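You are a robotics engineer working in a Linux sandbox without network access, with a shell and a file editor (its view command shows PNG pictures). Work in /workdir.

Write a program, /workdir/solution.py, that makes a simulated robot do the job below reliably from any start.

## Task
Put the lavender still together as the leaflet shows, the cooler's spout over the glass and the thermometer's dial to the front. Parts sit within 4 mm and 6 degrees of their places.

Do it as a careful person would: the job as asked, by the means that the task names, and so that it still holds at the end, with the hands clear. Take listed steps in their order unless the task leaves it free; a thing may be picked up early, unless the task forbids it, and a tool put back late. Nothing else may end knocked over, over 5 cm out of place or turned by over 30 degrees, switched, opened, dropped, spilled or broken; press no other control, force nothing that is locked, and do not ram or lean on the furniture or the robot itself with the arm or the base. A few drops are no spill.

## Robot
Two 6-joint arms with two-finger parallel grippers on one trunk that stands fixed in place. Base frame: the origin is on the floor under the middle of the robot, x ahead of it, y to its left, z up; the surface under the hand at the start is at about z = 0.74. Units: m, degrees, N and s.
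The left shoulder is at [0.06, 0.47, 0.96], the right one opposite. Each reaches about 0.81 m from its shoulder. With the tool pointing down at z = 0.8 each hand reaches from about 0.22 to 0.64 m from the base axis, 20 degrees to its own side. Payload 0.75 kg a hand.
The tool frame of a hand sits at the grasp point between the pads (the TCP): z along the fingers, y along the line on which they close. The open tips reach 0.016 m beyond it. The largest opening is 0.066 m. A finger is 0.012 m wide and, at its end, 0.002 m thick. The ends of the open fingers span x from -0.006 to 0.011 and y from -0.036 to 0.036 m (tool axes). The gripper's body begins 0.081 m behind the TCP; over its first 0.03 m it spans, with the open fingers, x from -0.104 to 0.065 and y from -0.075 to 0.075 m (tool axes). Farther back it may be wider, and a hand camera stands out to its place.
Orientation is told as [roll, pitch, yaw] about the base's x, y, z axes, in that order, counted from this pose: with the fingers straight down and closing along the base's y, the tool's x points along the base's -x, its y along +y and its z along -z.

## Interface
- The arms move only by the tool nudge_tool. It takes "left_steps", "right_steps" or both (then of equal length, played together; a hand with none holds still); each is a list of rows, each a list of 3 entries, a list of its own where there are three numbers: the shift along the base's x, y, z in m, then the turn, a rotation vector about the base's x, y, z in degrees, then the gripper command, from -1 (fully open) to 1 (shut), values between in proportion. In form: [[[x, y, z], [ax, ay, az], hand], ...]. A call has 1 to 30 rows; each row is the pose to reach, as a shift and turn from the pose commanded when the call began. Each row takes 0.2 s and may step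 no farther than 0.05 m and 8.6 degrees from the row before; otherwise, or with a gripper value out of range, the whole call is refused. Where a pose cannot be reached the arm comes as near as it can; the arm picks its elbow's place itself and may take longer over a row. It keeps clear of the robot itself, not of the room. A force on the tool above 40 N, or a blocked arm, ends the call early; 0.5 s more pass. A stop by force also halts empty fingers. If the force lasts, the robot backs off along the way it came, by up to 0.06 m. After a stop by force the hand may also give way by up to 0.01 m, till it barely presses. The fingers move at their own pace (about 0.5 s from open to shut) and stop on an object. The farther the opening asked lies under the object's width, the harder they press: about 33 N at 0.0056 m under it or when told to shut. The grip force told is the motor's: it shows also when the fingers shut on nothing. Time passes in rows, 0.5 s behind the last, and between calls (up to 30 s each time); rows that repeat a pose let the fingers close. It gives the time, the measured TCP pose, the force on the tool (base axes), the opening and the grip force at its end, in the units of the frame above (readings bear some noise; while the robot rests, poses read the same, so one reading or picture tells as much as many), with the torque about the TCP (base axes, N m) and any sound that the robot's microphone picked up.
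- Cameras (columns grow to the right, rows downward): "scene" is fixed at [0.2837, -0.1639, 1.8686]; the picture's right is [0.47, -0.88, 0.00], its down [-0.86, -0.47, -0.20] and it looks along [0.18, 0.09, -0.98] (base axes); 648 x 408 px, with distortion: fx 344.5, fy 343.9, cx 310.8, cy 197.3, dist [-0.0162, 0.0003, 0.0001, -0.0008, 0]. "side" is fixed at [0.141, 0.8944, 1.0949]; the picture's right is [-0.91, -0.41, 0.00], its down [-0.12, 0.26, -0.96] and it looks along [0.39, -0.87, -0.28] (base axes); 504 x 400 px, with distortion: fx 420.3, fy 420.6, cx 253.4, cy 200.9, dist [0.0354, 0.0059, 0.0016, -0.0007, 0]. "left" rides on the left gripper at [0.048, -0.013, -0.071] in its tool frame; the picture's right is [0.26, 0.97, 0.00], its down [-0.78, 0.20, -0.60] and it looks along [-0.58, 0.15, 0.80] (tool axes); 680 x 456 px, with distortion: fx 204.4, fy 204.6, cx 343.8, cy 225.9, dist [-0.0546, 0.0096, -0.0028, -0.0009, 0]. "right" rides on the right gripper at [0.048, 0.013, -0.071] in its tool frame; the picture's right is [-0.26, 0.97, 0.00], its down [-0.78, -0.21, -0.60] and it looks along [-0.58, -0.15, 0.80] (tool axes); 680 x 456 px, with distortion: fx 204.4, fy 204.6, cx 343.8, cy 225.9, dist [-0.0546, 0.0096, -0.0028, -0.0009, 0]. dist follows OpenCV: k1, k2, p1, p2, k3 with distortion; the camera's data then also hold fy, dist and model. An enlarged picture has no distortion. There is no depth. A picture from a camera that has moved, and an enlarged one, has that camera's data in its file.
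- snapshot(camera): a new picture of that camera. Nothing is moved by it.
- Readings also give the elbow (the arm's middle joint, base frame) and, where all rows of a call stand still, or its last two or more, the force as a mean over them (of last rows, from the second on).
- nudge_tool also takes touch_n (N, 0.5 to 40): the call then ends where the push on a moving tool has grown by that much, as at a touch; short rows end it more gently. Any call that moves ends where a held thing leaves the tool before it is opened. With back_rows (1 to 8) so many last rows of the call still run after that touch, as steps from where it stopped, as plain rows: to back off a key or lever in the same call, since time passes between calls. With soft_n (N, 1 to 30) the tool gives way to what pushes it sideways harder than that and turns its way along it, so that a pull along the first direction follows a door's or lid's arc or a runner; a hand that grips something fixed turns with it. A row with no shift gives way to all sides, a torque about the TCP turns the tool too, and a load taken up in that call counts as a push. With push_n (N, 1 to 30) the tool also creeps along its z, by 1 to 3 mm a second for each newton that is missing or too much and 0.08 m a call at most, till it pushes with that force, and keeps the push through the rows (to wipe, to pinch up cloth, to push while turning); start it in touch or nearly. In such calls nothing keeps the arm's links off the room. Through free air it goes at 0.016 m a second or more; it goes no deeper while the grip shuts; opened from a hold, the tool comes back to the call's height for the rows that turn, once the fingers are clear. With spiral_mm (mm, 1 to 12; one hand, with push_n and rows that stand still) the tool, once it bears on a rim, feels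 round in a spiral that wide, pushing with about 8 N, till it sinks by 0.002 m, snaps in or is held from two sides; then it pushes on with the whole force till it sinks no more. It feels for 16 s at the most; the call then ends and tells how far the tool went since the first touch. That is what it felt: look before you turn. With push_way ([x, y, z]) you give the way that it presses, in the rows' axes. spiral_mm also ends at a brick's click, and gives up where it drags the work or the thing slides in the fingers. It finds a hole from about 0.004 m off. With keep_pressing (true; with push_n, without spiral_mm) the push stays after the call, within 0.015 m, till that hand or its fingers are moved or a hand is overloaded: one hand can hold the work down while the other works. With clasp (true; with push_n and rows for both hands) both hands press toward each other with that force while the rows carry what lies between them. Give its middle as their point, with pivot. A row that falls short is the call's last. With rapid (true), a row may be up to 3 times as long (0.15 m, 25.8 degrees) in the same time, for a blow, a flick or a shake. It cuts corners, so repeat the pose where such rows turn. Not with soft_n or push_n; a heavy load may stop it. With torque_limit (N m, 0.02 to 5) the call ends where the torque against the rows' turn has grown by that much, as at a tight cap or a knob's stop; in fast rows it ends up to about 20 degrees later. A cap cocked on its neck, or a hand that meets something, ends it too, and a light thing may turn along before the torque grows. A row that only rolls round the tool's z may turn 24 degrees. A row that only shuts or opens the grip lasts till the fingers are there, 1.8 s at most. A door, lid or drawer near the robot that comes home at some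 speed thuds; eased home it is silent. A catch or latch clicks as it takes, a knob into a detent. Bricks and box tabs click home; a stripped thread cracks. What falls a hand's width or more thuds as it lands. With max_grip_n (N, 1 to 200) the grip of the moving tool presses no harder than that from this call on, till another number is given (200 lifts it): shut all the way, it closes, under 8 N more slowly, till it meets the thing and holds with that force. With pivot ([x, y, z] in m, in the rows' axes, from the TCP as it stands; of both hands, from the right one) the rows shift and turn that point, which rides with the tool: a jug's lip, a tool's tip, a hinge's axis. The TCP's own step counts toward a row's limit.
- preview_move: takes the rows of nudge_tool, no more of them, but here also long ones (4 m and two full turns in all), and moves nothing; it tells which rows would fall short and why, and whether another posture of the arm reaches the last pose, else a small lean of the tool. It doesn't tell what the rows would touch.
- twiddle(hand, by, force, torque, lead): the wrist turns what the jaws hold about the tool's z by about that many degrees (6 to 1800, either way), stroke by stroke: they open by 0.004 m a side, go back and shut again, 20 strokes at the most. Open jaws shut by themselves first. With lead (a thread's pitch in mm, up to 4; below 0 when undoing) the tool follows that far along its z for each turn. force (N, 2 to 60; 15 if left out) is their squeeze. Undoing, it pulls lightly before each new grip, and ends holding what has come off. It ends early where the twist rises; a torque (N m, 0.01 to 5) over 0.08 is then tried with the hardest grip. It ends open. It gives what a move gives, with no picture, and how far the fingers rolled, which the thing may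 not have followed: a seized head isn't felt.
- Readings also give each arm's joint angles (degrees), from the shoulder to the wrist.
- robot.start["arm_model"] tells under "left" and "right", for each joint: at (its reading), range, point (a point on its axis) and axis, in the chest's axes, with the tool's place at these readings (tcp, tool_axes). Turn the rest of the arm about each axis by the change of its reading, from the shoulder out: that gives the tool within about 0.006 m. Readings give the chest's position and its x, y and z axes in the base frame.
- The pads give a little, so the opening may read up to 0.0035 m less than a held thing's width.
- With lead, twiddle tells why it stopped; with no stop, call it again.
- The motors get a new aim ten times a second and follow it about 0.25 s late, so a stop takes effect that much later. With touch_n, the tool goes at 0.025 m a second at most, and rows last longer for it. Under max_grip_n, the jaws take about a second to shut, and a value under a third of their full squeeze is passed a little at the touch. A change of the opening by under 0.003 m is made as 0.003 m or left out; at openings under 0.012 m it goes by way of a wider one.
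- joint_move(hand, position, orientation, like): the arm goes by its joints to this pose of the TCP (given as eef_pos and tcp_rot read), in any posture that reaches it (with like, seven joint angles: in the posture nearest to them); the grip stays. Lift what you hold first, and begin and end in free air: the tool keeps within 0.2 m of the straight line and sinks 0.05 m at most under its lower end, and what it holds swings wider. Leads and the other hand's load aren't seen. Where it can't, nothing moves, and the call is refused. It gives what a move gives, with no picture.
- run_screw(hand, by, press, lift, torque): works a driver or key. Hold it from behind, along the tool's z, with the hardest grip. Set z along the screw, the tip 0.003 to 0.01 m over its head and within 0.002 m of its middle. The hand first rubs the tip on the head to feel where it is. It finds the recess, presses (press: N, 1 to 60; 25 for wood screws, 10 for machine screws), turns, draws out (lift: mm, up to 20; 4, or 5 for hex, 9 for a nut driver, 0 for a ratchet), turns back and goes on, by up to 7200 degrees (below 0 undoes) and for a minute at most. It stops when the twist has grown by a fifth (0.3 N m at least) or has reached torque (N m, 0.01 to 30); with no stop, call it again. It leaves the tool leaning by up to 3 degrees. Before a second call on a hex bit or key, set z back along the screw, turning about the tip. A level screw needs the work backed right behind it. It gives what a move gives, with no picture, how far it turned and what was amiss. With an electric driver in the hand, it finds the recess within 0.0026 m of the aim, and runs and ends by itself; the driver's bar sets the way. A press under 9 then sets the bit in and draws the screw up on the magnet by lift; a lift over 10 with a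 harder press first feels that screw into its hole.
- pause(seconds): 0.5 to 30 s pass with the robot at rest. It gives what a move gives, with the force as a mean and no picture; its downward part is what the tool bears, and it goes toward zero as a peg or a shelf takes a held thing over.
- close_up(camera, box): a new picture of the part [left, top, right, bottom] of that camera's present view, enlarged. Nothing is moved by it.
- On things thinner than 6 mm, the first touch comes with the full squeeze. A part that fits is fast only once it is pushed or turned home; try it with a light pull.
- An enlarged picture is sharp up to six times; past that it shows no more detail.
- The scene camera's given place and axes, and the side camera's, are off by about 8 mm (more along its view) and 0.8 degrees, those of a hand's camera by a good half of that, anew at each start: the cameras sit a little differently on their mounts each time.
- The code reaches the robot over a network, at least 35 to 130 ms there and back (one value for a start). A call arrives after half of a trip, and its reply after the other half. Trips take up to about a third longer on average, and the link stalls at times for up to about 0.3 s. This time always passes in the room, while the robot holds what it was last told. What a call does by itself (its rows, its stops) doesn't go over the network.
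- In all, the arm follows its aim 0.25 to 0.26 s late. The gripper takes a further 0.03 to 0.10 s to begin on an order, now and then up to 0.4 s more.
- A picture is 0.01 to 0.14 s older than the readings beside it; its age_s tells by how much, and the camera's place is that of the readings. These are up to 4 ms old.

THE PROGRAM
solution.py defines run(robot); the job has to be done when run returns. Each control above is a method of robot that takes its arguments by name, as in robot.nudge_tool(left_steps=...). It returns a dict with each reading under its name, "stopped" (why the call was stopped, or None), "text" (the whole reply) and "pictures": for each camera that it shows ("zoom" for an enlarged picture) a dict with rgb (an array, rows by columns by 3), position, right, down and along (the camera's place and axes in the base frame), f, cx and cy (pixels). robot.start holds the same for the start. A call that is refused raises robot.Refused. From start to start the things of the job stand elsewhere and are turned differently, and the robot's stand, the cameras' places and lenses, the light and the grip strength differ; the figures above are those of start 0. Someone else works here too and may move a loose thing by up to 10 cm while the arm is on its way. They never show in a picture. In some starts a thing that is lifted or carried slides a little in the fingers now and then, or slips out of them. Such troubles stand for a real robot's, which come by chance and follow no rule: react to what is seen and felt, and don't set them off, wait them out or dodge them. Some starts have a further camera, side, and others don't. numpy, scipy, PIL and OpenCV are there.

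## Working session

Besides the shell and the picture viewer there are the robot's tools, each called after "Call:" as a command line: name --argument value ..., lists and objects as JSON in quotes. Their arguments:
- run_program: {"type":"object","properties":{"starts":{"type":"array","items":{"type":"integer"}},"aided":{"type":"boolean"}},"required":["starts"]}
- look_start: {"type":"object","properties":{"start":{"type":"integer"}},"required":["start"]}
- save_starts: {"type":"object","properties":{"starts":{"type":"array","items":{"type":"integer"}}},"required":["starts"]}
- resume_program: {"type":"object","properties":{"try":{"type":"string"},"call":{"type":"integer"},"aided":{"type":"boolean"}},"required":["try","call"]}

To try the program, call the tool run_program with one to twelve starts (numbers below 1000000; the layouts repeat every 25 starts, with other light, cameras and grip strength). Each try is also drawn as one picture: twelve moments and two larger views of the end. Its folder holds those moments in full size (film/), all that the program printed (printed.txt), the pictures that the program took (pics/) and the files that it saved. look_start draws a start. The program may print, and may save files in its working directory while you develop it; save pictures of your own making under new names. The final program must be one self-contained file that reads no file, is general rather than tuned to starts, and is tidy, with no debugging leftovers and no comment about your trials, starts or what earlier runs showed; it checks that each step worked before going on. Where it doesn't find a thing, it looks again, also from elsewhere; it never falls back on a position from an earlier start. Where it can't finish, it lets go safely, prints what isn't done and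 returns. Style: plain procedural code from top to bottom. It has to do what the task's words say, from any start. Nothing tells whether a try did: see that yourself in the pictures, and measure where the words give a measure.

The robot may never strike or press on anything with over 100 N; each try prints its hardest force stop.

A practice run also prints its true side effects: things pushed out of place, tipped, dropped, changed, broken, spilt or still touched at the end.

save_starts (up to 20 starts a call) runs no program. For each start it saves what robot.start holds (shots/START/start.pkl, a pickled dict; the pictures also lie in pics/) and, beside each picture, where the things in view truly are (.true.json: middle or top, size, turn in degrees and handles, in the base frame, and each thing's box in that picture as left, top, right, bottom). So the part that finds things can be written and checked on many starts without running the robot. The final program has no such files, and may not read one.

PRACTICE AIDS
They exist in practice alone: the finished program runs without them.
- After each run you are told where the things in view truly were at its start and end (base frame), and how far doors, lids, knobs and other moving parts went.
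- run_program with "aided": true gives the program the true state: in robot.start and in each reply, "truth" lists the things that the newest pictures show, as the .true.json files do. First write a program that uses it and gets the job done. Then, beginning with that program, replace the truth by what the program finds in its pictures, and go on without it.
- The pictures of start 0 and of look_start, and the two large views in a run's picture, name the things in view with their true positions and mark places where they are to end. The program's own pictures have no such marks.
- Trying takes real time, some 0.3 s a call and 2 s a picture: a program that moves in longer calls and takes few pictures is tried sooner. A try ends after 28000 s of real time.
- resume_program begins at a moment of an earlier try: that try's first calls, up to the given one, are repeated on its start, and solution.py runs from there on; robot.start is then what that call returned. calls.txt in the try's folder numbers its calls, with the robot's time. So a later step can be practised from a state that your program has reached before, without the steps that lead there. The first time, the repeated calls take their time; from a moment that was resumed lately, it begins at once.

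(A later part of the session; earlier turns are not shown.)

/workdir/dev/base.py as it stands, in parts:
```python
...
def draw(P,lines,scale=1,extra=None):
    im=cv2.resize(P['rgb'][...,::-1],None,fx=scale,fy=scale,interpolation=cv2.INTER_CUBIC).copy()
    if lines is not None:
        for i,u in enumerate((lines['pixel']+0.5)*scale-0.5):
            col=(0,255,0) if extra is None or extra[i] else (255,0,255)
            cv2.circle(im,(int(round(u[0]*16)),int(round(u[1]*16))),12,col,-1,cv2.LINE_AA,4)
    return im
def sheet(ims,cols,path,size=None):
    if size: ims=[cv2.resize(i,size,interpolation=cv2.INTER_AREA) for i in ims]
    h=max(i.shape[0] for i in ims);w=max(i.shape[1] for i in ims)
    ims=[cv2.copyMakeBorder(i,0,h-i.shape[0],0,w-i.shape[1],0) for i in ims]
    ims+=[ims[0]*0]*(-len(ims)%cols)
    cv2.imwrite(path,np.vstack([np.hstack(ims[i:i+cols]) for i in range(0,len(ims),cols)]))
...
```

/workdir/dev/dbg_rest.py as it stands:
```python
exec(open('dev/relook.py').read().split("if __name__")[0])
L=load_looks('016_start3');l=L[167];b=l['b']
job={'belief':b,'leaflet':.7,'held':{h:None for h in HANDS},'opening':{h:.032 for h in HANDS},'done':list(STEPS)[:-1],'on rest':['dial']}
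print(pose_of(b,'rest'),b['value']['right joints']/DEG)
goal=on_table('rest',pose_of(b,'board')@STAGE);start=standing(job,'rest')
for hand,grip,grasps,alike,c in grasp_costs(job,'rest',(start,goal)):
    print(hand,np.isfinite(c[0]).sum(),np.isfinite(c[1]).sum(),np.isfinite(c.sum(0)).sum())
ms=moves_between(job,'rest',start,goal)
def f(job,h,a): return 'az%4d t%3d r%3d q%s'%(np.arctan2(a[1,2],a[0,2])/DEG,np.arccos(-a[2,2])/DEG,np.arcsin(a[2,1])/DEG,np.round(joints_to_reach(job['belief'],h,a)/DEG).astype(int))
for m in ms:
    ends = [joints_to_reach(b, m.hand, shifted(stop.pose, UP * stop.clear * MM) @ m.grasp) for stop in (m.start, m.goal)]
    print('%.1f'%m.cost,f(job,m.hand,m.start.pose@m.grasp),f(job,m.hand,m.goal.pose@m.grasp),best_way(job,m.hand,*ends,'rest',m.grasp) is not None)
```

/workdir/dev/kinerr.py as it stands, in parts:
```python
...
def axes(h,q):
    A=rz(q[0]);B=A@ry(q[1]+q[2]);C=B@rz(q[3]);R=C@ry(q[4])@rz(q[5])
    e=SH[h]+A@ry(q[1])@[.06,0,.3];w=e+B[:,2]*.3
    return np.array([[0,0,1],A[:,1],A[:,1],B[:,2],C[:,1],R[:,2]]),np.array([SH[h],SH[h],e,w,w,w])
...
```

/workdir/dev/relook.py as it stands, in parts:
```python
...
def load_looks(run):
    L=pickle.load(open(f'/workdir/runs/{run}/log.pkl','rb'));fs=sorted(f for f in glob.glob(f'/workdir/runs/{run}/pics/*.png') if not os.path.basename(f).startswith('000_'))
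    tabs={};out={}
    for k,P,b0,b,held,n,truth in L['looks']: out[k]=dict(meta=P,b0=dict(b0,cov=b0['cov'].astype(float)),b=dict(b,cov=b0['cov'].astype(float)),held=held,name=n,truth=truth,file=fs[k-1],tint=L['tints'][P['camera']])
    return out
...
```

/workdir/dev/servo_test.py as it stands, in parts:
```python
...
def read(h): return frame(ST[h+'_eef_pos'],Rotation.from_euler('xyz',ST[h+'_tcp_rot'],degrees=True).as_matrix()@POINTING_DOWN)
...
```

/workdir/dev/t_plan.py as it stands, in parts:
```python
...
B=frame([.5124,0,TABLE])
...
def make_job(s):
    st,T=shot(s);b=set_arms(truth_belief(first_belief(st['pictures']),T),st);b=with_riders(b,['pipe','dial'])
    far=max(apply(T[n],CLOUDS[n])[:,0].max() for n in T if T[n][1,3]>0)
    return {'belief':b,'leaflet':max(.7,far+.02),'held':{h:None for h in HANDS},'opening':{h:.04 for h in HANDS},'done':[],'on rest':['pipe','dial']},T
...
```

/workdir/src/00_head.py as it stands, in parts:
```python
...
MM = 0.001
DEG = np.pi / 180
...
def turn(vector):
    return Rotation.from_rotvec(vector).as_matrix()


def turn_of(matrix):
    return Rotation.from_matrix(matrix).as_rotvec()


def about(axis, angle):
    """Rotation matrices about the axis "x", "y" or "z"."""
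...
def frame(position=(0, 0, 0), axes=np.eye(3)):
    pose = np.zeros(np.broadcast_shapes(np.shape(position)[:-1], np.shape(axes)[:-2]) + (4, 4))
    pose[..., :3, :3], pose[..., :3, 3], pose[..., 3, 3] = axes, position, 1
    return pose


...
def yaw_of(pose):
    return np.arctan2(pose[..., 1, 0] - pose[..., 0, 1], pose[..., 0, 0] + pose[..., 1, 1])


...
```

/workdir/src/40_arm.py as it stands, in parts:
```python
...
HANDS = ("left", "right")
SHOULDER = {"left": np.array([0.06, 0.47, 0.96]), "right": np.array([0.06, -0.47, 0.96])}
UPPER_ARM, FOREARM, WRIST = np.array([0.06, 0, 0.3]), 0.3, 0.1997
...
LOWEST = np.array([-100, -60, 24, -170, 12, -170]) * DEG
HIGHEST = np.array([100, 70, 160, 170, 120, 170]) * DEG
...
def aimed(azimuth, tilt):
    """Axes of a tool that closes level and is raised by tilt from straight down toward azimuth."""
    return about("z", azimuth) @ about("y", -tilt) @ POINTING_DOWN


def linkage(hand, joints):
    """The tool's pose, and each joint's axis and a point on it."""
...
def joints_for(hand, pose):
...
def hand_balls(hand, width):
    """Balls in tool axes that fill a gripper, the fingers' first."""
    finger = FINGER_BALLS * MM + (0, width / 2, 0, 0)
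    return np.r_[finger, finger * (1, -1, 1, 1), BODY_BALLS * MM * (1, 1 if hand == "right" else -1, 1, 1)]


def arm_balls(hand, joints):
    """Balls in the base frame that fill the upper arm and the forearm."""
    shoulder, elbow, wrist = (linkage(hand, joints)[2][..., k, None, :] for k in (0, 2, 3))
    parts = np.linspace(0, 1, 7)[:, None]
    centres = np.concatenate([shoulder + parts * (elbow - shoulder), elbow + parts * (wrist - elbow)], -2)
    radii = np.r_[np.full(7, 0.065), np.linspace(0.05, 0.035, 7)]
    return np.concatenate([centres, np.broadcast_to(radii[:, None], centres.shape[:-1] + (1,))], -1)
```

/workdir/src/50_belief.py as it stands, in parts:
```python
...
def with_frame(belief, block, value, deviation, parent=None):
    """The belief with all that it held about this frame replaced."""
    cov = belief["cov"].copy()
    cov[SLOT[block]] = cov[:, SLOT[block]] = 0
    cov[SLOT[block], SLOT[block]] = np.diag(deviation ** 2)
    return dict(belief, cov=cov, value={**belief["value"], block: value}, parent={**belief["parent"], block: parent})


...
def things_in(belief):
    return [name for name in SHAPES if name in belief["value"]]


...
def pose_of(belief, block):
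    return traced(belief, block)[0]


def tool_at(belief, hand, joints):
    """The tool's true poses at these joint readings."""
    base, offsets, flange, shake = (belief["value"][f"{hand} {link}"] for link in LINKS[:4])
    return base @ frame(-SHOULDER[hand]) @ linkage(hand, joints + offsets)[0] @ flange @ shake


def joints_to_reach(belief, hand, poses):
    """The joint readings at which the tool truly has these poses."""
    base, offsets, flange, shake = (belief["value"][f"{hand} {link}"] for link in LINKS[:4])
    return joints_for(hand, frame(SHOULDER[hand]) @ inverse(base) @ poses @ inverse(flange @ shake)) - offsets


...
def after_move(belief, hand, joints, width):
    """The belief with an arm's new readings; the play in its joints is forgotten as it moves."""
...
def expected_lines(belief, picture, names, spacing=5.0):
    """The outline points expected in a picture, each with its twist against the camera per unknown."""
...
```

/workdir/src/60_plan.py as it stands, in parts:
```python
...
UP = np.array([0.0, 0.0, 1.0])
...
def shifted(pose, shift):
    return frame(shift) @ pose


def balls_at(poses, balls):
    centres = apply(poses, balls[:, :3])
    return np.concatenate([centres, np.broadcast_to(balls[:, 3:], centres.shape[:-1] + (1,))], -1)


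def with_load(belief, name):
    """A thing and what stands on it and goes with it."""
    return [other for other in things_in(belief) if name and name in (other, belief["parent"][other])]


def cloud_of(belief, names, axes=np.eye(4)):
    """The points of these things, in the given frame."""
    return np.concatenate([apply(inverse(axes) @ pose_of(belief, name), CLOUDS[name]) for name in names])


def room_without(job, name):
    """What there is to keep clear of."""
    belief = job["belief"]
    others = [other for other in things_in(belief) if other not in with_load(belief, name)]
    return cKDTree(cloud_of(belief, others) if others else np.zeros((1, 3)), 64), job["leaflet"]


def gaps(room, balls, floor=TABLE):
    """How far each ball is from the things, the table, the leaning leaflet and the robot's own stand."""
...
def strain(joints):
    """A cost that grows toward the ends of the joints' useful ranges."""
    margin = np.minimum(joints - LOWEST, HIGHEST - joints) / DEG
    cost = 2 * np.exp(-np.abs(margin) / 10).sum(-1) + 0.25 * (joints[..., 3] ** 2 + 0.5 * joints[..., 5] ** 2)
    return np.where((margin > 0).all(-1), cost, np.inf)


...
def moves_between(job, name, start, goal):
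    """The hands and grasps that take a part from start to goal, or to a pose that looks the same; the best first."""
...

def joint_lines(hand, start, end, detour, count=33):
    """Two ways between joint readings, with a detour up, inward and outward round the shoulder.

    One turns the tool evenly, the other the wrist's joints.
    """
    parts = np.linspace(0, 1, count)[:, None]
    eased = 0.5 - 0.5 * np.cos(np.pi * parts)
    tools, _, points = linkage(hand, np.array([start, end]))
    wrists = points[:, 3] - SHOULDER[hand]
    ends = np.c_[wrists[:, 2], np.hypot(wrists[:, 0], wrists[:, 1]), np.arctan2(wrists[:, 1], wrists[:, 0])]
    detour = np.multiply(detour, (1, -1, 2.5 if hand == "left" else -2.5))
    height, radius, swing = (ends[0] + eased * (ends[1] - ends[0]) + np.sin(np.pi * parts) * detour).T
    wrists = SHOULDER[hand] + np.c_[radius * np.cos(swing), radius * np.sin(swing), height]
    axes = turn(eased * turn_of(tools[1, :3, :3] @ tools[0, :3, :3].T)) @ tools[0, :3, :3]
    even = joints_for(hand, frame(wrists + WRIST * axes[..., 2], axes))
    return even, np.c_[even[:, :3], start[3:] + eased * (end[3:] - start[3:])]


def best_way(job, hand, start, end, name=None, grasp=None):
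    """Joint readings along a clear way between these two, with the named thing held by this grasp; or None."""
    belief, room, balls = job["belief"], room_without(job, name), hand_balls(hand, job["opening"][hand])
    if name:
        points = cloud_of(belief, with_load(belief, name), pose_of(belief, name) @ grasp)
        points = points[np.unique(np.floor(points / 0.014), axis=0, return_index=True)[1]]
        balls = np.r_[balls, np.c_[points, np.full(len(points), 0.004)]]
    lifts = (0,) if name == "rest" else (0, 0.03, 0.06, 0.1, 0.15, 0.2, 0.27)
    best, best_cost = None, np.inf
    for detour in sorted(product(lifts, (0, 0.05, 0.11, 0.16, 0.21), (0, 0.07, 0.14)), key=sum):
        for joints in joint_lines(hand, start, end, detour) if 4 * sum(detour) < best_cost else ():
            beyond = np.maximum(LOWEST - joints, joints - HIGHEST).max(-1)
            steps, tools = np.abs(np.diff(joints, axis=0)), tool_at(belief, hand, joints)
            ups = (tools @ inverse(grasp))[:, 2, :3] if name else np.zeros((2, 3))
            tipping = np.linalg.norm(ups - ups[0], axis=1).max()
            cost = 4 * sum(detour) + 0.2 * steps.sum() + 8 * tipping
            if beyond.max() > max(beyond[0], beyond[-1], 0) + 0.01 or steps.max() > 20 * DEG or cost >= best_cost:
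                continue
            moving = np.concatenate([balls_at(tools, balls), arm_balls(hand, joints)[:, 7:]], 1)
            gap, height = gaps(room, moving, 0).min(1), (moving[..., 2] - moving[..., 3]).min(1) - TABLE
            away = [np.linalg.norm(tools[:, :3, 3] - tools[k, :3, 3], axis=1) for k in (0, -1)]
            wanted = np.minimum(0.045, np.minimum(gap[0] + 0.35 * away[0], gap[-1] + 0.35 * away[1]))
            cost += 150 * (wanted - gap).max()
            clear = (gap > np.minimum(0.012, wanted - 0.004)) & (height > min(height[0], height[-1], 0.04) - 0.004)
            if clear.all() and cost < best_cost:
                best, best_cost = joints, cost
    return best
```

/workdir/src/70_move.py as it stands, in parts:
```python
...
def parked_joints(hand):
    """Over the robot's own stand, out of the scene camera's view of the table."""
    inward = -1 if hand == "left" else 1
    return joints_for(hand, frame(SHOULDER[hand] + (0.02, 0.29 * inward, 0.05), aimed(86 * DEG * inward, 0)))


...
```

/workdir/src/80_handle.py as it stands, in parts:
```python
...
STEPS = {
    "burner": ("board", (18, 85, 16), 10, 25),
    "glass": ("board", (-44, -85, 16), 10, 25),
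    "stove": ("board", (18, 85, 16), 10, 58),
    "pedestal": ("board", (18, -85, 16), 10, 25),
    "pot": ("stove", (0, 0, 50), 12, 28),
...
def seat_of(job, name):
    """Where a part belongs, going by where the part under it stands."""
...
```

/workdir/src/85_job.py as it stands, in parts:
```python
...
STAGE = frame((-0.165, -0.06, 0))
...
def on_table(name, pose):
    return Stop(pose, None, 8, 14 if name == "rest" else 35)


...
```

```bash
cd /workdir && sed -i 's/m.cost>3.3/m.cost>float(os.environ.get("C",3.3))/' dev/t_plan.py && nproc && (for g in "0 1 2 3 4 5" "6 7 8 9 10 11" "12 13 14 15 16 17" "18 19 20 21 22 23 24"; do C=2.4 python3 dev/t_plan.py $g > /tmp/p_${g%% *}.txt & done; wait; cat /tmp/p_0.txt /tmp/p_6.txt /tmp/p_12.txt /tmp/p_18.txt | grep -v " rest \| dial " | sort -k2,2 -k4,4n | cut -c1-130)
```

```text
2
14 burner   l 3.0 az -28 t 19 r  0 q[-15  48  74  -7  38  18] -> az -40 t 19 r  0 q[-39  52  65   0  44   1] 1.9s
19 burner   l 3.0 az -36 t 19 r  0 q[-18  47  78 -10  37  25] -> az -40 t 19 r  0 q[-39  52  65   0  44   1] 1.8s
0 burner   l 3.1 az -24 t 19 r  0 q[-7 52 67 -9 42 23] -> az -39 t 19 r  0 q[-39  52  65   0  44   1] 2.0s
12 burner   l 3.1 az -23 t 19 r  0 q[-11  53  65  -6  43  15] -> az -39 t 19 r  0 q[-39  52  65   0  44   1] 1.8s
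17 burner   l 3.1 az -27 t 25 r  0 q[ -8  51  70 -14  36  29] -> az -40 t 25 r  0 q[-39  49  71  -1  35   1] 2.5s
22 burner   l 3.1 az -21 t 19 r  0 q[-6 53 65 -8 43 21] -> az -39 t 19 r  0 q[-39  52  65   0  44   1] 2.6s
24 burner   l 3.1 az -18 t 19 r  0 q[-5 52 67 -7 42 17] -> az -40 t 19 r  0 q[-39  52  65   0  44   1] 1.3s
3 burner   l 3.1 az -18 t 19 r  0 q[-2 50 71 -9 40 22] -> az -40 t 19 r  0 q[-39  52  65   0  44   1] 1.9s
4 burner   l 3.1 az -24 t 19 r  0 q[  0  52  68 -12  43  31] -> az -40 t 19 r  0 q[-39  52  65   0  44   1] 2.6s
8 burner   l 3.1 az -18 t 19 r  0 q[-2 53 66 -8 43 21] -> az -40 t 19 r  0 q[-39  52  65   0  44   1] 1.9s
11 burner   l 3.2 az -23 t 19 r  0 q[ -3  54  64 -10  44  25] -> az -40 t 19 r  0 q[-39  52  65   0  44   1] 2.4s
18 burner   l 3.2 az -22 t 25 r  0 q[ -2  53  66 -14  38  29] -> az -40 t 25 r  0 q[-39  49  71  -1  35   1] 1.9s
5 burner   l 3.2 az -23 t 25 r  0 q[ -1  51  70 -16  36  33] -> az -40 t 25 r  0 q[-39  49  71  -1  35   1] 2.3s
10 burner   l 3.3 az -18 t 25 r  0 q[-12  56  60  -4  39   8] -> az -40 t 25 r  0 q[-39  49  71  -1  35   1] 1.6s
2 burner   l 3.3 az   5 t 19 r  0 q[-11  51  68   9  41 -22] -> az -40 t 19 r  0 q[-39  52  65   0  44   1] 2.7s
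20 burner   l 3.3 az -17 t 25 r  0 q[-6 56 61 -8 39 16] -> az -40 t 25 r  0 q[-39  49  71  -1  35   1] 1.6s
6 burner   l 3.3 az  -7 t 19 r  0 q[-8 53 65  1 42 -1] -> az -39 t 19 r  0 q[-39  52  65   0  44   1] 2.8s
16 burner   l 3.4 az -20 t 25 r  0 q[-14  58  57  -4  40   8] -> az -40 t 25 r  0 q[-39  49  71  -1  35   1] 1.6s
9 burner   l 3.4 az -40 t 19 r  0 q[ -4  56  60 -16  49  46] -> az -39 t 19 r  0 q[-39  52  65   0  44   1] 2.5s
1 burner   l 3.5 az -15 t 19 r  0 q[-4 56 60 -6 45 15] -> az -39 t 19 r  0 q[-39  52  65   0  44   1] 2.6s
15 burner   l 3.5 az -22 t 25 r  0 q[-13  60  52  -5  43  12] -> az -40 t 25 r  0 q[-39  49  71  -1  35   1] 1.6s
21 burner   l 3.6 az   0 t 19 r  0 q[ -7  55  62   4  44 -10] -> az -39 t 19 r  0 q[-39  52  65   0  44   1] 3.1s
23 burner   l 3.7 az  -8 t 25 r  0 q[-5 61 50 -2 44  5] -> az -39 t 25 r  0 q[-39  49  71  -1  35   1] 1.8s
13 burner   l 3.8 az  14 t 25 r  0 q[ -8  58  56  13  43 -30] -> az -30 t 25 r  0 q[-41  49  71   8  36 -16] 1.8s
7 burner   l 4.0 az  19 t 35 r  0 q[-13  57  64  33  34 124] -> az   0 t 35 r  0 q[-48  51  73  42  39 103] 1.8s
10 pipe     r 2.4 az  48 t 54 r 40 q[11 46 70 64 33 44] -> az  52 t 54 r 40 q[ 43  32  60  13  34 111] 0.7s
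7 pipe     r 2.4 az  47 t 54 r 40 q[11 41 80 71 31 36] -> az  52 t 54 r 40 q[ 43  32  60  13  34 111] 0.8s
11 pipe     r 2.5 az  51 t 52 r 50 q[ 4 55 51 54 47 30] -> az  25 t 52 r 50 q[ 52  36  54 -30  45 145] 0.6s
13 pipe     r 2.5 az  40 t 52 r 50 q[13 49 64 51 28 41] -> az  25 t 52 r 50 q[ 52  36  54 -30  45 145] 0.7s
8 pipe     r 2.5 az  30 t 52 r-50 q[  15   53   55   32   24 -114] -> az  25 t 52 r-50 q[ 52  37  51 -30  46 -35] 0.6s
19 pipe     r 3.2 az  54 t 52 r-50 q[   7   60   41   50   50 -145] -> az  25 t 52 r-50 q[ 52  37  51 -30  46 -35] 0.6s
18 pipe     r 3.8 az  41 t 80 r-79 q[  6  59  61 115  38 144] -> az  10 t 80 r-79 q[ 59  39  64 -89  48  11] 2.0s
22 pipe     r 3.9 az  30 t 60 r-60 q[  13   60   45   46   22 -137] -> az  11 t 60 r-60 q[ 57  40  50 -51  52 -21] 0.6s
3 pipe     r 3.9 az  40 t 80 r-79 q[  6  60  59 114  37 146] -> az  10 t 80 r-79 q[ 59  39  64 -89  48  11] 2.2s
13 sieve    r 2.7 az  67 t 54 r  0 q[ -11   45   91   71   58 -127] -> az  49 t 54 r  0 q[50 49 49  1 27 -1] 1.6s
22 sieve    r 2.7 az  70 t 54 r  0 q[ -23   42   98   64   66 -135] -> az  50 t 54 r  0 q[50 49 49  1 27 -1] 1.0s
5 sieve    r 2.7 az  71 t 54 r  0 q[ -20   48   85   62   68 -128] -> az  50 t 54 r  0 q[50 49 49  1 27 -1] 0.5s
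8 sieve    r 2.7 az  73 t 54 r  0 q[ -21   46   90   62   68 -131] -> az  49 t 54 r  0 q[50 49 49  1 27 -1] 1.0s
11 sieve    r 2.8 az  76 t 54 r  0 q[ -21   42   98   60   69 -137] -> az  50 t 54 r  0 q[50 49 49  1 27 -1] 2.4s
14 sieve    r 2.8 az  81 t 54 r  0 q[ -16   41  100   62   67 -138] -> az  50 t 54 r  0 q[50 49 49  1 27 -1] 2.0s
16 sieve    r 2.8 az  78 t 54 r  0 q[  -3   44   94   70   59 -130] -> az  49 t 54 r  0 q[50 49 49  1 27 -1] 3.0s
17 sieve    r 2.8 az  74 t 54 r  0 q[ -18   42   98   64   66 -135] -> az  50 t 54 r  0 q[50 49 49  1 27 -1] 0.7s
19 sieve    r 2.8 az  79 t 54 r  0 q[ -11   40  103   67   63 -137] -> az  49 t 54 r  0 q[50 49 49  1 27 -1] 3.1s
20 sieve    r 2.8 az  80 t 54 r  0 q[ -21   40  103   60   69 -140] -> az  49 t 54 r  0 q[50 49 49  1 27 -1] 1.9s
6 sieve    r 2.8 az  82 t 54 r  0 q[ -14   39  104   64   66 -140] -> az  49 t 54 r  0 q[50 49 49  1 27 -1] 2.3s
9 sieve    r 2.8 az  76 t 54 r  0 q[ -22   43   95   60   70 -136] -> az  49 t 54 r  0 q[50 49 49  1 27 -1] 0.8s
0 sieve    r 2.9 az  78 t 54 r  0 q[ -26   36  112   59   68 -146] -> az  49 t 54 r  0 q[50 49 49  1 27 -1] 1.3s
1 sieve    r 2.9 az  82 t 54 r  0 q[ -20   37  110   60   68 -145] -> az  49 t 54 r  0 q[50 49 49  1 27 -1] 1.1s
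15 sieve    r 2.9 az  81 t 54 r  0 q[ -25   38  107   57   70 -144] -> az  49 t 54 r  0 q[50 49 49  1 27 -1] 0.7s
18 sieve    r 2.9 az  89 t 54 r  0 q[  -8   39  104   63   66 -140] -> az  50 t 54 r  0 q[50 49 49  1 27 -1] 3.2s
23 sieve    r 2.9 az  79 t 54 r  0 q[ -21   38  108   62   67 -143] -> az  50 t 54 r  0 q[50 49 49  1 27 -1] 1.5s
3 sieve    r 2.9 az  87 t 54 r  0 q[ -22   38  108   55   71 -146] -> az  49 t 54 r  0 q[50 49 49  1 27 -1] 1.7s
10 sieve    r 3.0 az  93 t 54 r  0 q[ -10   39  106   59   69 -143] -> az  50 t 54 r  0 q[50 49 49  1 27 -1] 1.0s
4 sieve    r 3.0 az  81 t 54 r  0 q[ -27   36  113   57   69 -148] -> az  49 t 54 r  0 q[50 49 49  1 27 -1] 1.2s
21 sieve    r 3.1 az  94 t 54 r  0 q[ -19   36  111   52   72 -149] -> az  49 t 54 r  0 q[50 49 49  1 27 -1] 0.9s
24 sieve    r 3.1 az  87 t 54 r  0 q[ -27   35  114   52   71 -150] -> az  49 t 54 r  0 q[50 49 49  1 27 -1] 0.6s
2 sieve    r 3.3 az  94 t 54 r  0 q[ -25   33  119   49   71 -155] -> az  49 t 54 r  0 q[50 49 49  1 27 -1] 1.3s
12 sieve    r 3.4 az  93 t 54 r  0 q[ -28   33  121   48   71 -156] -> az  49 t 54 r  0 q[50 49 49  1 27 -1] 0.8s
7 sieve    r 3.5 az 102 t 54 r  0 q[ -16   32  123   50   69 -157] -> az  50 t 54 r  0 q[50 49 49  1 27 -1] 0.9s
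```

```bash
cd /workdir && python3 - <<'EOF'
import re
def sub(path,a,b,n=1):
    s=open(path).read();assert a in s,(path,a);open(path,'w').write(s.replace(a,b,n))
P='src/60_plan.py'
sub(P,'''    cost = 2 * np.exp(-np.abs(margin) / 10).sum(-1) + 0.25 * (joints[..., 3] ** 2 + 0.5 * joints[..., 5] ** 2)
    return np.where((margin > 0).all(-1), cost, np.inf)''','''    cost = 2 * np.exp(-np.abs(margin) / 10).sum(-1) + 0.25 * (joints[..., 3] ** 2 + 0.5 * joints[..., 5] ** 2)
    stretch = np.clip((55 * DEG - joints[..., 2]) / (12 * DEG), 0, None) ** 2
    return np.where((margin > 0).all(-1), cost + stretch, np.inf)''')
sub(P,'def joint_lines(hand, start, end, detour, count=33):','def joint_lines(belief, hand, start, end, detour, count=33):')
sub(P,'''    tools, _, points = linkage(hand, np.array([start, end]))
    wrists = points[:, 3] - SHOULDER[hand]
''','''    tools = tool_at(belief, hand, np.array([start, end]))
    wrists = tools[:, :3, 3] - WRIST * tools[:, :3, 2] - SHOULDER[hand]
''')
sub(P,'even = joints_for(hand, frame(wrists + WRIST * axes[..., 2], axes))','even = joints_to_reach(belief, hand, frame(wrists + WRIST * axes[..., 2], axes))\n    even[0], even[-1] = start, end')
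sub(P,'joint_lines(hand, start, end, detour) if','joint_lines(belief, hand, start, end, detour) if')
EOF
python3 dev/dbg_rest.py; python3 - <<'EOF'
exec(open('/workdir/dev/relook.py').read().split("if __name__")[0])
L=load_looks('016_start3');b=L[167]['b']
q=np.array([20,50,60,30,40,10.])*DEG
for h in HANDS: print((joints_to_reach(b,h,tool_at(b,h,q))-q)/DEG)
EOF
```

```text
[[ 0.86 -0.51  0.    0.73]
 [ 0.51  0.86 -0.   -0.22]
 [-0.    0.    1.    0.74]
 [ 0.    0.    0.    1.  ]] [ 0.    0.22 -0.35  0.14 -2.76  0.  ]
left 0 361 0
right 76 700 44
2.9 az  20 t 49 r  0 q[20 59 51  0 22 -2] az  -9 t 50 r  0 q[ 72  39  93 -62  62 118] False
2.9 az  10 t 49 r  0 q[ 23  60  50 -25  26  29] az -19 t 50 r  0 q[ 72  43  84 -56  71 119] True
3.0 az  30 t 49 r  0 q[ 17  60  50  25  26 -34] az   0 t 50 r  0 q[ 71  36 100 -70  54 119] False
3.3 az  20 t 44 r  0 q[20 62 44  0 33 -2] az  -9 t 45 r  0 q[ 70  38  92 -56  60 113] False
3.4 az   0 t 54 r  0 q[ 26  61  50 -53  29  63] az -29 t 55 r  0 q[ 73  49  75 -55  83 123] True
3.4 az  10 t 54 r  0 q[ 23  59  55 -42  19  46] az -19 t 55 r  0 q[ 73  45  84 -60  74 123] True
3.6 az  30 t 54 r  0 q[ 17  59  55  42  19 -51] az   0 t 55 r  0 q[ 72  37 101 -76  57 125] False
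3.7 az  40 t 54 r  0 q[ 14  61  50  53  29 -67] az  10 t 55 r  0 q[ 71  34 108 -87  49 128] False
3.8 az   0 t 49 r  0 q[ 25  63  44 -38  35  48] az -29 t 50 r  0 q[ 71  47  75 -51  80 120] True
3.8 az  10 t 44 r  0 q[ 22  63  42 -16  35  20] az -19 t 45 r  0 q[ 70  42  84 -51  69 115] True
3.8 az  30 t 44 r  0 q[ 18  63  42  16  35 -25] az   0 t 45 r  0 q[ 69  34  99 -63  51 112] False
3.8 az   0 t 59 r  0 q[ 26  60  55 -72  26  82] az -29 t 60 r  0 q[ 74  52  73 -58  86 125] True
[ 0. -0.  0.  0. -0. -0.]
[ 0. -0.  0.  0.  0. -0.]
```

```bash
cd /workdir && cat >> dev/dbg_rest.py <<'EOF'
m=ms[0];ends=[joints_to_reach(b, m.hand, shifted(stop.pose, UP * stop.clear * MM) @ m.grasp) for stop in (m.start, m.goal)]
room=room_without(job,'rest');balls=hand_balls('right',.032)
points = cloud_of(b, with_load(b,'rest'), pose_of(b,'rest') @ m.grasp)[::5];balls2=np.c_[points, np.full(len(points), 0.004)]
for d in product((0,),(0,.05,.11,.16,.21),(0,.07,.14,.21)):
    j=joint_lines(b,'right',*ends,d)[0];T=tool_at(b,'right',j)
    beyond = np.maximum(LOWEST - j, j - HIGHEST)
    g=gaps(room,balls_at(T,balls),0).min(1);g2=gaps(room,balls_at(T,balls2),0).min(1);g3=gaps(room,arm_balls('right',j)[:,7:],0).min(1)
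    print(d,'beyond',(beyond.max(0)/DEG).round(),'step %.0f'%(np.abs(np.diff(j,axis=0)).max()/DEG),'gap hand %.0f load %.0f@%d arm %.0f'%(g.min()/MM,g2.min()/MM,g2.argmin(),g3.min()/MM))
EOF
python3 dev/dbg_rest.py | tail -20
```

```text
(0, 0, 0) beyond [ -28.  -12.  -27. -104.  -10.  -53.] step 8 gap hand -21 load -4@19 arm 33
(0, 0, 0.07) beyond [ -28.  -12.  -27. -102.   -8.  -53.] step 9 gap hand -14 load -4@22 arm 45
(0, 0, 0.14) beyond [ -28.  -12.  -27. -101.   -5.  -53.] step 12 gap hand -14 load -4@27 arm 57
(0, 0, 0.21) beyond [-28. -12. -27. -99.  -2. -53.] step 16 gap hand -13 load -4@25 arm 81
(0, 0.05, 0) beyond [-28. -12. -27. -95.  -4. -52.] step 11 gap hand -13 load -4@16 arm 82
(0, 0.05, 0.07) beyond [-28. -12. -27. -92.  -1. -53.] step 14 gap hand -11 load -4@22 arm 82
(0, 0.05, 0.14) beyond [-28. -12. -27. -88.   2. -53.] step 21 gap hand 3 load -4@24 arm 82
(0, 0.05, 0.21) beyond [-28. -12. -27. -84.   6. -53.] step 42 gap hand 8 load -4@29 arm 82
(0, 0.11, 0) beyond [-28. -12. -27. -78.   1. -48.] step 19 gap hand 11 load -4@15 arm 81
(0, 0.11, 0.07) beyond [-28. -12. -27. -70.   4. -50.] step 28 gap hand 36 load -3@23 arm 81
(0, 0.11, 0.14) beyond [-28. -12. -27. -49.   8. -48.] step 128 gap hand 36 load -3@27 arm 81
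(0, 0.11, 0.21) beyond [-28. -12. -27.   2.   5.   0.] step 330 gap hand 33 load -4@24 arm 81
(0, 0.16, 0) beyond [-28. -12. -27. -61.   3. -42.] step 30 gap hand 30 load -4@17 arm 81
(0, 0.16, 0.07) beyond [-28. -12. -27. -43.   7. -38.] step 69 gap hand 36 load -2@21 arm 81
(0, 0.16, 0.14) beyond [-28. -12. -27.   8.   7.  10.] step 345 gap hand 36 load -3@25 arm 81
(0, 0.16, 0.21) beyond [-28. -12. -27.   6.   2.   5.] step 349 gap hand 36 load -3@26 arm 81
(0, 0.21, 0) beyond [-28. -12. -27. -45.   5. -32.] step 45 gap hand 25 load 17@15 arm 65
(0, 0.21, 0.07) beyond [-28. -12. -27. -17.   8. -18.] step 142 gap hand 36 load 21@23 arm 65
(0, 0.21, 0.14) beyond [-28. -12. -27.   9.   6.   8.] step 352 gap hand 36 load 3@25 arm 65
(0, 0.21, 0.21) beyond [-28. -12. -27.   7.   2.   8.] step 354 gap hand 36 load -3@26 arm 65
```

```bash
cd /workdir && python3 - <<'EOF'
def sub(path,a,b,n=1):
    s=open(path).read();assert a in s,(path,a);open(path,'w').write(s.replace(a,b,n))
P='src/60_plan.py'
s=open(P).read()
a=s.index('def joint_lines');b=s.index('def best_way')
s=s[:a]+'''def joint_lines(belief, hand, start, end, detour, count=33):
    """Two ways between joint readings: one turns the tool evenly, the other the wrist's joints.

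    The detour leads up, toward the shoulder and outward round it, and swings the tool aside.
    """
    parts = np.linspace(0, 1, count)[:, None]
    eased, bulge = 0.5 - 0.5 * np.cos(np.pi * parts), np.sin(np.pi * parts)
    tools = tool_at(belief, hand, np.array([start, end]))
    wrists = tools[:, :3, 3] - WRIST * tools[:, :3, 2] - SHOULDER[hand]
    ends = np.c_[wrists[:, 2], np.hypot(wrists[:, 0], wrists[:, 1]), np.arctan2(wrists[:, 1], wrists[:, 0]), (0, 0)]
    detour = np.multiply(detour, (1, -1, 2.5 if hand == "left" else -2.5, 10))
    height, radius, swing, aside = (ends[0] + eased * (ends[1] - ends[0]) + bulge * detour).T
    wrists = SHOULDER[hand] + np.c_[radius * np.cos(swing), radius * np.sin(swing), height]
    axes = about("z", aside) @ turn(eased * turn_of(tools[1, :3, :3] @ tools[0, :3, :3].T)) @ tools[0, :3, :3]
    even = joints_to_reach(belief, hand, frame(wrists + WRIST * axes[..., 2], axes))
    even[0], even[-1] = start, end
    return even, np.c_[even[:, :3], start[3:] + eased * (end[3:] - start[3:])]


'''+s[b:]
open(P,'w').write(s)
sub(P,'''    lifts = (0,) if name == "rest" else (0, 0.03, 0.06, 0.1, 0.15, 0.2, 0.27)
''','''    detours = product((0,), np.arange(0, 0.26, 0.05), (0, 0.05, 0.1, 0.15), (0, -0.03, 0.03, -0.06, 0.06)) \\
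        if name == "rest" else product((0, 0.03, 0.06, 0.1, 0.15, 0.2, 0.27), (0, 0.05, 0.11, 0.16, 0.21), (0, 0.07, 0.14), (0,))
''')
sub(P,'''    for detour in sorted(product(lifts, (0, 0.05, 0.11, 0.16, 0.21), (0, 0.07, 0.14)), key=sum):
        for joints in joint_lines(belief, hand, start, end, detour) if 4 * sum(detour) < best_cost else ():''','''    for length, detour in sorted((np.abs(detour).sum(), detour) for detour in detours):
        for joints in joint_lines(belief, hand, start, end, detour) if 4 * length < best_cost else ():''')
sub(P,'cost = 4 * sum(detour) + 0.2','cost = 4 * length + 0.2')
EOF
cat > dev/dbg_rest.py <<'EOF'
exec(open('dev/t_plan.py').read().split("if __name__=='__main__':\n  for s")[0])
rng=np.random.default_rng(1)
for s in [int(a) for a in sys.argv[1:]]:
    job,T=make_job(s)
    for n in list(STEPS)[:-1]: job['belief']=with_frame(job['belief'],n,seat_of(job,n).pose,np.zeros(6));job['done'].append(n)
    job['belief']['value']['right joints']=rng.normal(size=6)*np.array([0,.4,.4,2.3,2.3,0])*DEG
    b=job['belief'];out=''
    for A,G in ((T['rest'],B@STAGE),(B@STAGE,T['rest'])):
        b=job['belief']=with_frame(b,'rest',A,np.zeros(6));t=time.time()
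        for m in moves_between(job,'rest',on_table('rest',A),on_table('rest',G))[:6]:
            ends = [joints_to_reach(b, m.hand, shifted(stop.pose, UP * stop.clear * MM) @ m.grasp) for stop in (m.start, m.goal)]
            w=best_way(job,m.hand,*ends,'rest',m.grasp)
            if w is None: out+='  -- ';continue
            pts=cloud_of(b, with_load(b,'rest'), pose_of(b,'rest') @ m.grasp)[::5]
            g=gaps(room_without(job,'rest'),balls_at(tool_at(b,m.hand,w),np.c_[pts,np.full(len(pts),.004)]),0).min()
            out+=' %.1f/%d'%(m.cost,g/MM)
        out+=' (%.0fs) |'%(time.time()-t)
    print(s,(T['rest'][:2,3]/MM).round(),'%.0f'%(yaw_of(T['rest'])/DEG),out,flush=True)
EOF
(python3 dev/dbg_rest.py 0 1 2 3 4 5 6 7 8 9 10 11 12 > /tmp/a.txt & python3 dev/dbg_rest.py 13 14 15 16 17 18 19 20 21 22 23 24 > /tmp/b.txt; wait; cat /tmp/a.txt /tmp/b.txt)
```

```text
0 [ 680. -289.] -8  1.1/51 1.1/53 1.1/48 1.2/53 1.2/51 1.2/53 (6s) | 1.1/51 1.1/53 1.1/48 1.2/53 1.2/51 1.2/53 (6s) |
1 [ 754. -255.] -22  4.3/28 4.4/32 4.7/30 4.9/26 5.0/31  --  (6s) | 4.3/28 4.4/32 4.7/30 4.9/26 5.0/31  --  (6s) |
2 [ 709. -289.] -9  1.5/45 1.6/41 1.7/37 1.8/37 1.9/53 1.9/48 (6s) | 1.5/45 1.6/41 1.7/37 1.8/37 1.9/53 1.9/48 (7s) |
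3 [ 728. -222.] 30  2.7/39 2.8/44  --  3.1/48 3.2/43  --  (6s) | 2.7/39 2.8/44  --  3.1/48 3.2/43  --  (6s) |
4 [ 684. -227.] 24  1.4/38 1.5/39 1.5/38 1.5/42 1.7/45 1.7/44 (8s) | 1.4/38 1.5/39 1.5/38 1.5/42 1.7/45 1.7/44 (9s) |
5 [ 683. -169.] 3  2.3/26 2.4/25 2.6/29 2.6/28 2.7/12 3.0/30 (10s) | 2.3/26 2.4/25 2.6/29 2.6/28 2.7/12 3.0/30 (8s) |
6 [ 709. -172.] -13  3.2/33 3.4/33 3.6/34 3.7/34 3.8/31 4.2/29 (7s) | 3.2/33 3.4/33 3.6/34 3.7/34 3.8/31 4.2/29 (7s) |
7 [ 665. -182.] -5  1.8/27 1.9/26 1.9/28 2.0/33 2.0/28 2.2/26 (10s) | 1.8/27 1.9/26 1.9/28 2.0/33 2.0/28 2.2/26 (10s) |
8 [ 738. -177.] 5  4.9/32 5.0/34 5.1/24 5.2/34  --  5.2/36 (6s) | 4.9/32 5.0/34 5.1/24 5.2/34  --  5.2/36 (6s) |
9 [ 686. -141.] -20  3.7/35 3.7/35 3.9/32 4.0/32 4.2/33 4.3/35 (12s) | 3.7/35 3.7/35 3.9/32 4.0/32 4.2/33 4.3/35 (12s) |
10 [ 689. -170.] -4  2.2/34 2.5/36 2.6/32 2.6/33 2.8/35 3.2/32 (8s) | 2.2/34 2.5/36 2.6/32 2.6/33 2.8/35 3.2/32 (8s) |
11 [ 695. -236.] 26  1.5/40 1.5/44 1.6/46 1.7/37 1.8/47 1.9/43 (8s) | 1.5/40 1.5/44 1.6/46 1.7/37 1.8/47 1.9/43 (7s) |
12 [ 647. -203.] 1  1.0/16 1.0/16 1.1/16 1.1/17 1.2/16 1.2/17 (10s) | 1.0/16 1.0/16 1.1/16 1.1/17 1.2/16 1.2/17 (10s) |
13 [ 690. -167.] 15  2.2/31 2.2/31 2.5/33 2.5/13 2.6/25 2.6/32 (9s) | 2.2/31 2.2/31 2.5/33 2.5/13 2.6/25 2.6/32 (8s) |
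14 [ 652. -288.] 9  0.8/53 0.8/53 0.8/53 0.8/53 0.9/53 0.9/52 (6s) | 0.8/53 0.8/53 0.8/53 0.8/53 0.9/53 0.9/52 (5s) |
15 [ 715. -187.] 1  2.9/33 2.9/37 3.1/35 3.2/33 3.4/36 3.5/20 (7s) | 2.9/33 2.9/37 3.1/35 3.2/33 3.4/36 3.5/20 (7s) |
16 [ 691. -264.] -4  1.4/53 1.4/53 1.5/47 1.5/43 1.7/53 1.7/53 (7s) | 1.4/53 1.4/53 1.5/47 1.5/43 1.7/53 1.7/53 (8s) |
17 [ 664. -160.] 7  3.1/18  --  3.6/12  --  4.2/17  --  (9s) | 3.1/18  --  3.6/12  --  4.2/17  --  (8s) |
18 [ 719. -218.] 31  2.5/44 2.5/40  --  2.7/40 2.9/47 2.9/49 (6s) | 2.5/44 2.5/40  --  2.7/40 2.9/47 2.9/49 (7s) |
19 [ 701. -204.] 29  1.8/42 1.9/36 2.1/46 2.1/46 2.1/41 2.2/35 (8s) | 1.8/42 1.9/36 2.1/46 2.1/46 2.1/41 2.2/35 (8s) |
20 [ 697. -223.] 21  1.7/37 1.7/43 1.8/37 1.8/37 1.8/43 1.8/40 (8s) | 1.7/37 1.7/43 1.8/37 1.8/37 1.8/43 1.8/40 (9s) |
21 [ 733. -207.] -13  3.8/32 4.2/29 4.3/29 4.3/32 4.5/31 4.5/30 (7s) | 3.8/32 4.2/29 4.3/29 4.3/32 4.5/31 4.5/30 (6s) |
22 [ 755. -188.] 19  5.9/37  --   --   --  6.3/42  --  (6s) | 5.9/37  --   --   --  6.3/42  --  (6s) |
23 [ 687. -270.] 11  1.2/53 1.2/53 1.3/53 1.3/48 1.3/39 1.3/39 (7s) | 1.2/53 1.2/53 1.3/53 1.3/48 1.3/39 1.3/39 (7s) |
24 [ 722. -287.] -20  2.2/30 2.3/36 2.3/35 2.6/50 2.6/40 2.7/29 (6s) | 2.2/30 2.3/36 2.3/35 2.6/50 2.6/40 2.7/29 (6s) |
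```

```bash
cd /workdir && cat > /tmp/t.py <<'EOF'
exec(open('/workdir/dev/relook.py').read().split("if __name__")[0])
L=load_looks('016_start0');k=max(L);l=L[k];b=l['b']
ims=[]
for hand in HANDS:
  for off,az,t in (((.11,.25,.09),35,35),((.13,.27,.1),30,45)):
    inward = -1 if hand == "left" else 1
    q=joints_for(hand, frame(SHOULDER[hand] + np.array(off)*(1,inward,1), aimed(az * DEG * inward, t*DEG)))
    print(hand,q/DEG,strain(q))
    bb=after_move(b,hand,q,.066);o=HANDS[hand=='left'];bb=after_move(bb,o,parked_joints(o),.066)
    P=dict(l['meta'],camera=hand,rgb=np.full((456,680,3),60,np.uint8))
    lines=expected_lines(bb,P,things_in(bb)+[f'{hand} finger {s}' for s in (-1,1)],3)
    ims.append(draw(P,lines))
sheet(ims,2,'/workdir/v/a.png')
EOF
python3 /tmp/t.py
```

```text
left [-84.99 -33.07 128.92  29.47  63.24 -58.57] 0.8790783326512528
left [-87.79 -29.68 129.11  43.26  60.81 -72.95] 1.1375160296240594
right [ 84.99 -33.07 128.92 -29.47  63.24  58.57] 0.8790783326512528
right [ 87.79 -29.68 129.11 -43.26  60.81  72.95] 1.1375160296240594
```

View /workdir/v/a.png

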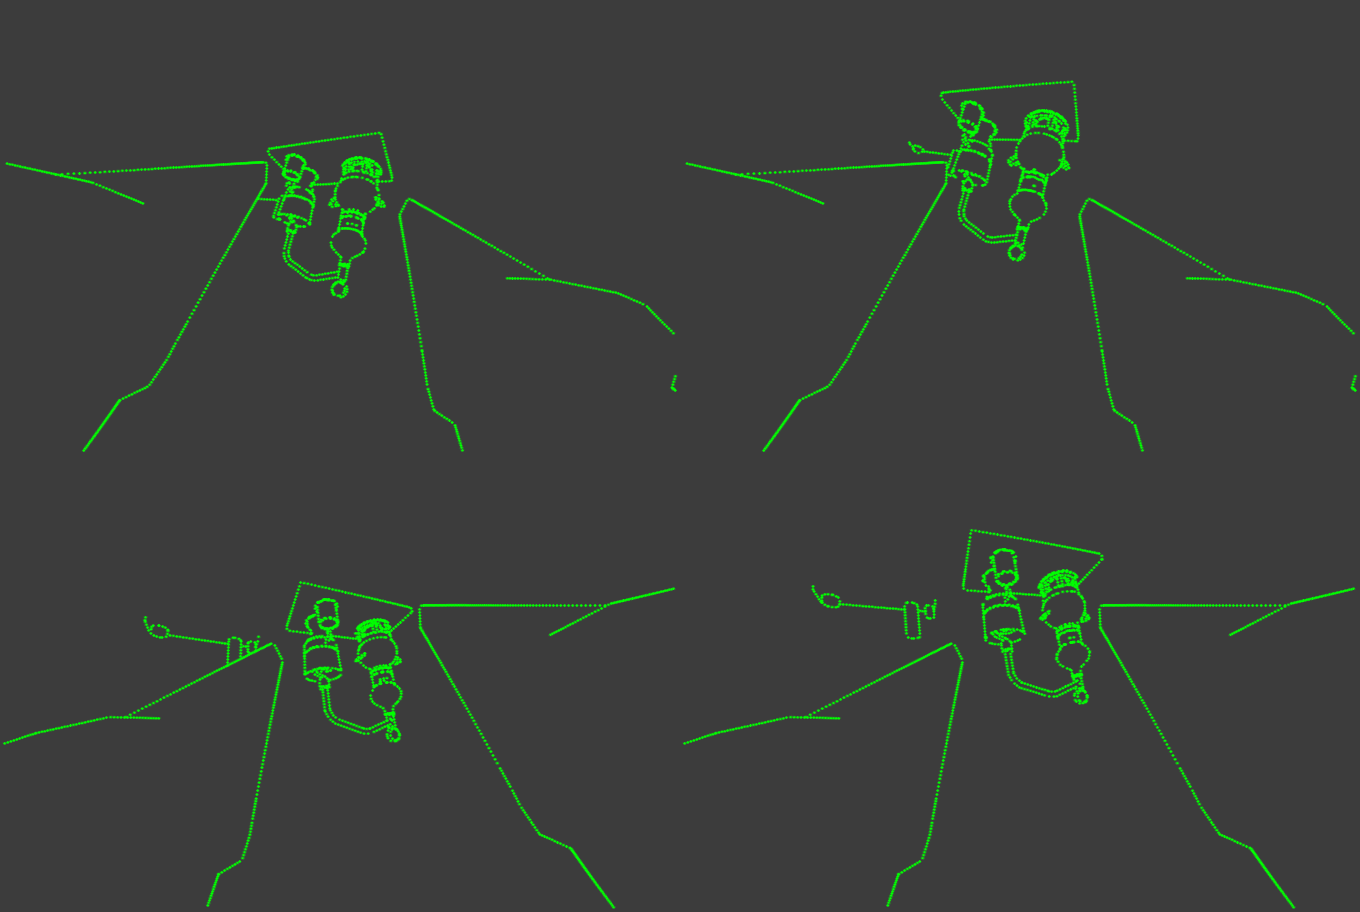

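```bash
cd /workdir && grep -n "take dial" -A48 runs/016_start0/log.txt | cut -c1-220; grep -h "opening 0.0" runs/016_start*/log.txt | awk '{print $4}' | tr '\n' ' '
```

```text
511:[361 1011s] take dial
512-   plan left 2.4 az-89 t54 r0 -> az-89 t55 r0 pipe [ 531.5   85.9 1008.5]
513-   look137 left boa155:77 res89:88 gla113:68 ped39:66 buc61:67 dia34:58 | tool [-0.5 -0.3  0.9]
514-       dial at [347.6 -11.3   0.3] tilt 0.2 yaw 0 | est-true [2.4 1.6 0.7] foot 20 tilt 1 yaw 0.0
515-   glide miss [ 1.7 -0.7  1.5] F [3.0, -2.5, 0.2]
516-   settle 0: 1.8,1.6 -> 1.8,1.6  trim [0.0, 0.0, 0.0, 0.0, 0.0, 0.0]
517-   look138 left boa153:75 res98:88 gla135:70 ped37:65 buc15:58 dia42:49 | tool [-0.2  0.2 -0. ]
518-       dial at [347.4 -11.    0.5] tilt 0.2 yaw 0 | est-true [2.4 1.8 0.9] foot 20 tilt 1 yaw 0.0
519-   glide miss [-0.5 -0.2  0.4] F [-0.6, 1.7, -0.4]
520-   settle 0: 0.6,0.4 -> 0.6,0.4  trim [0.0, 0.0, 0.0, 0.0, 0.0, 0.0]
521-   look139 left boa178:67 res92:87 gla103:52 ped14:15 dia57:47 | tool [-0.1  0.  -0.1]
522-       dial at [347.3 -10.9   0.7] tilt 0.3 yaw 1 | est-true [2.2 1.8 1.1] foot 20 tilt 1 yaw 0.0
523-   settle 0: 0.6,0.1 -> 0.6,0.1  trim [0.0, 0.0, 0.0, 0.0, 0.0, 0.0]
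524-   opening 0.0 -> 10.8 force 33.4
525-   glide miss [0.2 0.3 0.3] F [1.2, -4.4, -2.8]
526-   look140 left boa195:69 res80:87 gla129:71 sto39:48 ped39:67 buc30:74 dia44:65 | tool [-0.2 -0.2  0. ] inhand [-0.2  0.6  0.7] [-1.4  0.2 -1.1]
527-       dial at [344.9 -11.7  35.5] tilt 1.7 yaw 0 | est-true [ 1.3  0.4 -0.1] foot 55 tilt 1 yaw 0.0
528-[372 1041s] put dial
529-   look141 left boa19:75 res33:87 pot26:65 buc27:67 coi2:30 dom13:51 pip36:69 dia49:63 | tool [-0.2 -0.1  0.5] inhand [ 0.4  0.2 -0.8] [-1.6  0.2 -0.7]
530-       dial at [529.3  86.5 315. ] tilt 1.4 yaw -1 | est-true [0.5 1.9 1.4] foot 334 tilt 1 yaw 0.0
531-   glide miss [ 1.5  0.6 -2.3] F [11.9, -5.0, 3.0]
532-   settle 0: 1.7,-2.3 -> 1.7,-2.3  trim [0.0, 0.0, 0.0, 0.0, 0.0, 0.0]
533-   look142 left boa23:76 res36:86 gla9:15 pot26:66 buc30:74 coi5:44 dom14:31 pip38:73 dia54:59 | tool [0.1 0.1 0. ] inhand [-0.4  0.1  0.6] [0.5 0.6 0.4]
534-       dial at [533.4  86.1 303.6] tilt 0.8 yaw 0 | est-true [0.9 1.5 1. ] foot 323 tilt 3 yaw 1.0
535-   glide miss [ 1.   1.  -1.7] F [-4.0, 2.9, -4.7]
536-   settle 1: 1.3,-1.7 -> 0.8,-1.6  trim [-0.04, -0.01, -0.08, 0.01, 0.05, 0.05]
537-   look143 left boa25:73 res40:86 gla9:18 pot30:66 buc37:61 coi4:21 dom12:53 pip41:75 dia54:60 | tool [-0.1 -0.   0.2] inhand [-0.3  0.   0.7] [0.5 0.3 0.2]
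538-       dial at [532.3  85.8 290.6] tilt 0.6 yaw 1 | est-true [0.9 1.  0. ] foot 310 tilt 2 yaw 1.0
539-   settle 3: 0.9,-2.0 -> 0.3,-0.9  trim [0.01, 0.25, -0.38, 0.05, 0.21, -0.09]
540-   glide miss [ 1.2 -0.6  1. ] F [8.7, -3.9, 2.7]
541-   glide miss [ 0.8 -0.8  1.5] F [8.9, -4.3, 3.3]
542-   settle 0: 1.3,1.0 -> 1.3,1.0  trim [0.01, 0.25, -0.38, 0.05, 0.21, -0.09]
543-   look144 left boa28:71 res41:88 gla12:17 pot28:72 buc51:55 coi2:22 dom9:64 pip39:68 dia54:60 | tool [-1.5 -0.4  0.1] inhand [-0.8  0.2  1.2] [0.3 0.  0.3]
544-       dial at [531.2  84.  267.4] tilt 0.9 yaw 0 | est-true [-0.5  0.3 -1.2] foot 288 tilt 2 yaw 1.0
545-   lower True
546-   opening 30.0 -> 29.8 force 0.1
547-   glide miss [ 0.7 -0.6 -1.4] F [9.7, -4.6, 4.2]
548-   look145 left boa64:77 res30:88 gla25:35 ped4:22 pot35:63 buc56:53 coi5:13 dom34:64 pip35:59 dia33:42 | tool [0.5 0.2 0.2]
549-       dial at [531.8  84.8 267. ] tilt 0.4 yaw -1 | est-true [ 1.6  1.1 -1.6] foot 288 tilt 0 yaw -4.0
550-   seated dial True [ 0.4 -1.1 -1.6]
551-[388 1105s] take rest
552-   plan right 1.1 az20 t25 r0 -> az11 t24 r0 None [ 683.  -286.3  740. ]
553-   look146 right boa120:57 bur2:14 gla42:54 sto34:47 ped10:41 pot36:71 buc73:71 col35:68 coi14:74 sie1:18 dom45:81 pip73:87 res147:88 | tool [-0.2 -0.  -0.3]
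554-       rest at [347.8 -57.3   0.1] tilt 0.1 yaw 1 | est-true [2.5 1.3 0.1] foot 0 tilt 0 yaw 0.0
555-   glide miss [-0.7 -0.5 -0.2] F [-1.0, -2.5, -2.6]
556-   settle 0: 0.9,-0.2 -> 0.9,-0.2  trim [0.0, 0.0, 0.0, 0.0, 0.0, 0.0]
557-   look147 right boa90:62 bur5:23 gla46:50 sto36:53 ped8:59 pot41:77 buc73:72 col37:68 coi15:71 dom52:82 pip43:85 res181:88 | tool [0.1 0.1 0.1]
558-       rest at [348.1 -57.2  -0.1] tilt 0.1 yaw 1 | est-true [2.9 1.4 0.1] foot 0 tilt 0 yaw 0.0
559-   glide miss [-0.5  0.3 -0.6] F [1.1, 2.7, -1.3]
48.2 43.0 2.8 54.8 55.4 1.8 55.0 21.7 8.2 21.0 11.4 31.0 10.8 31.0 48.2 48.2 42.5 2.9 55.1 54.4 3.2 54.0 22.0 10.1 10.1 7.9 8.3 20.9 11.2 48.3 42.2 3.4 54.7 54.3 1.9 55.1 22.0 21.7 20.9 10.6 20.9 11.8 30.8 10.6 30.8 
```

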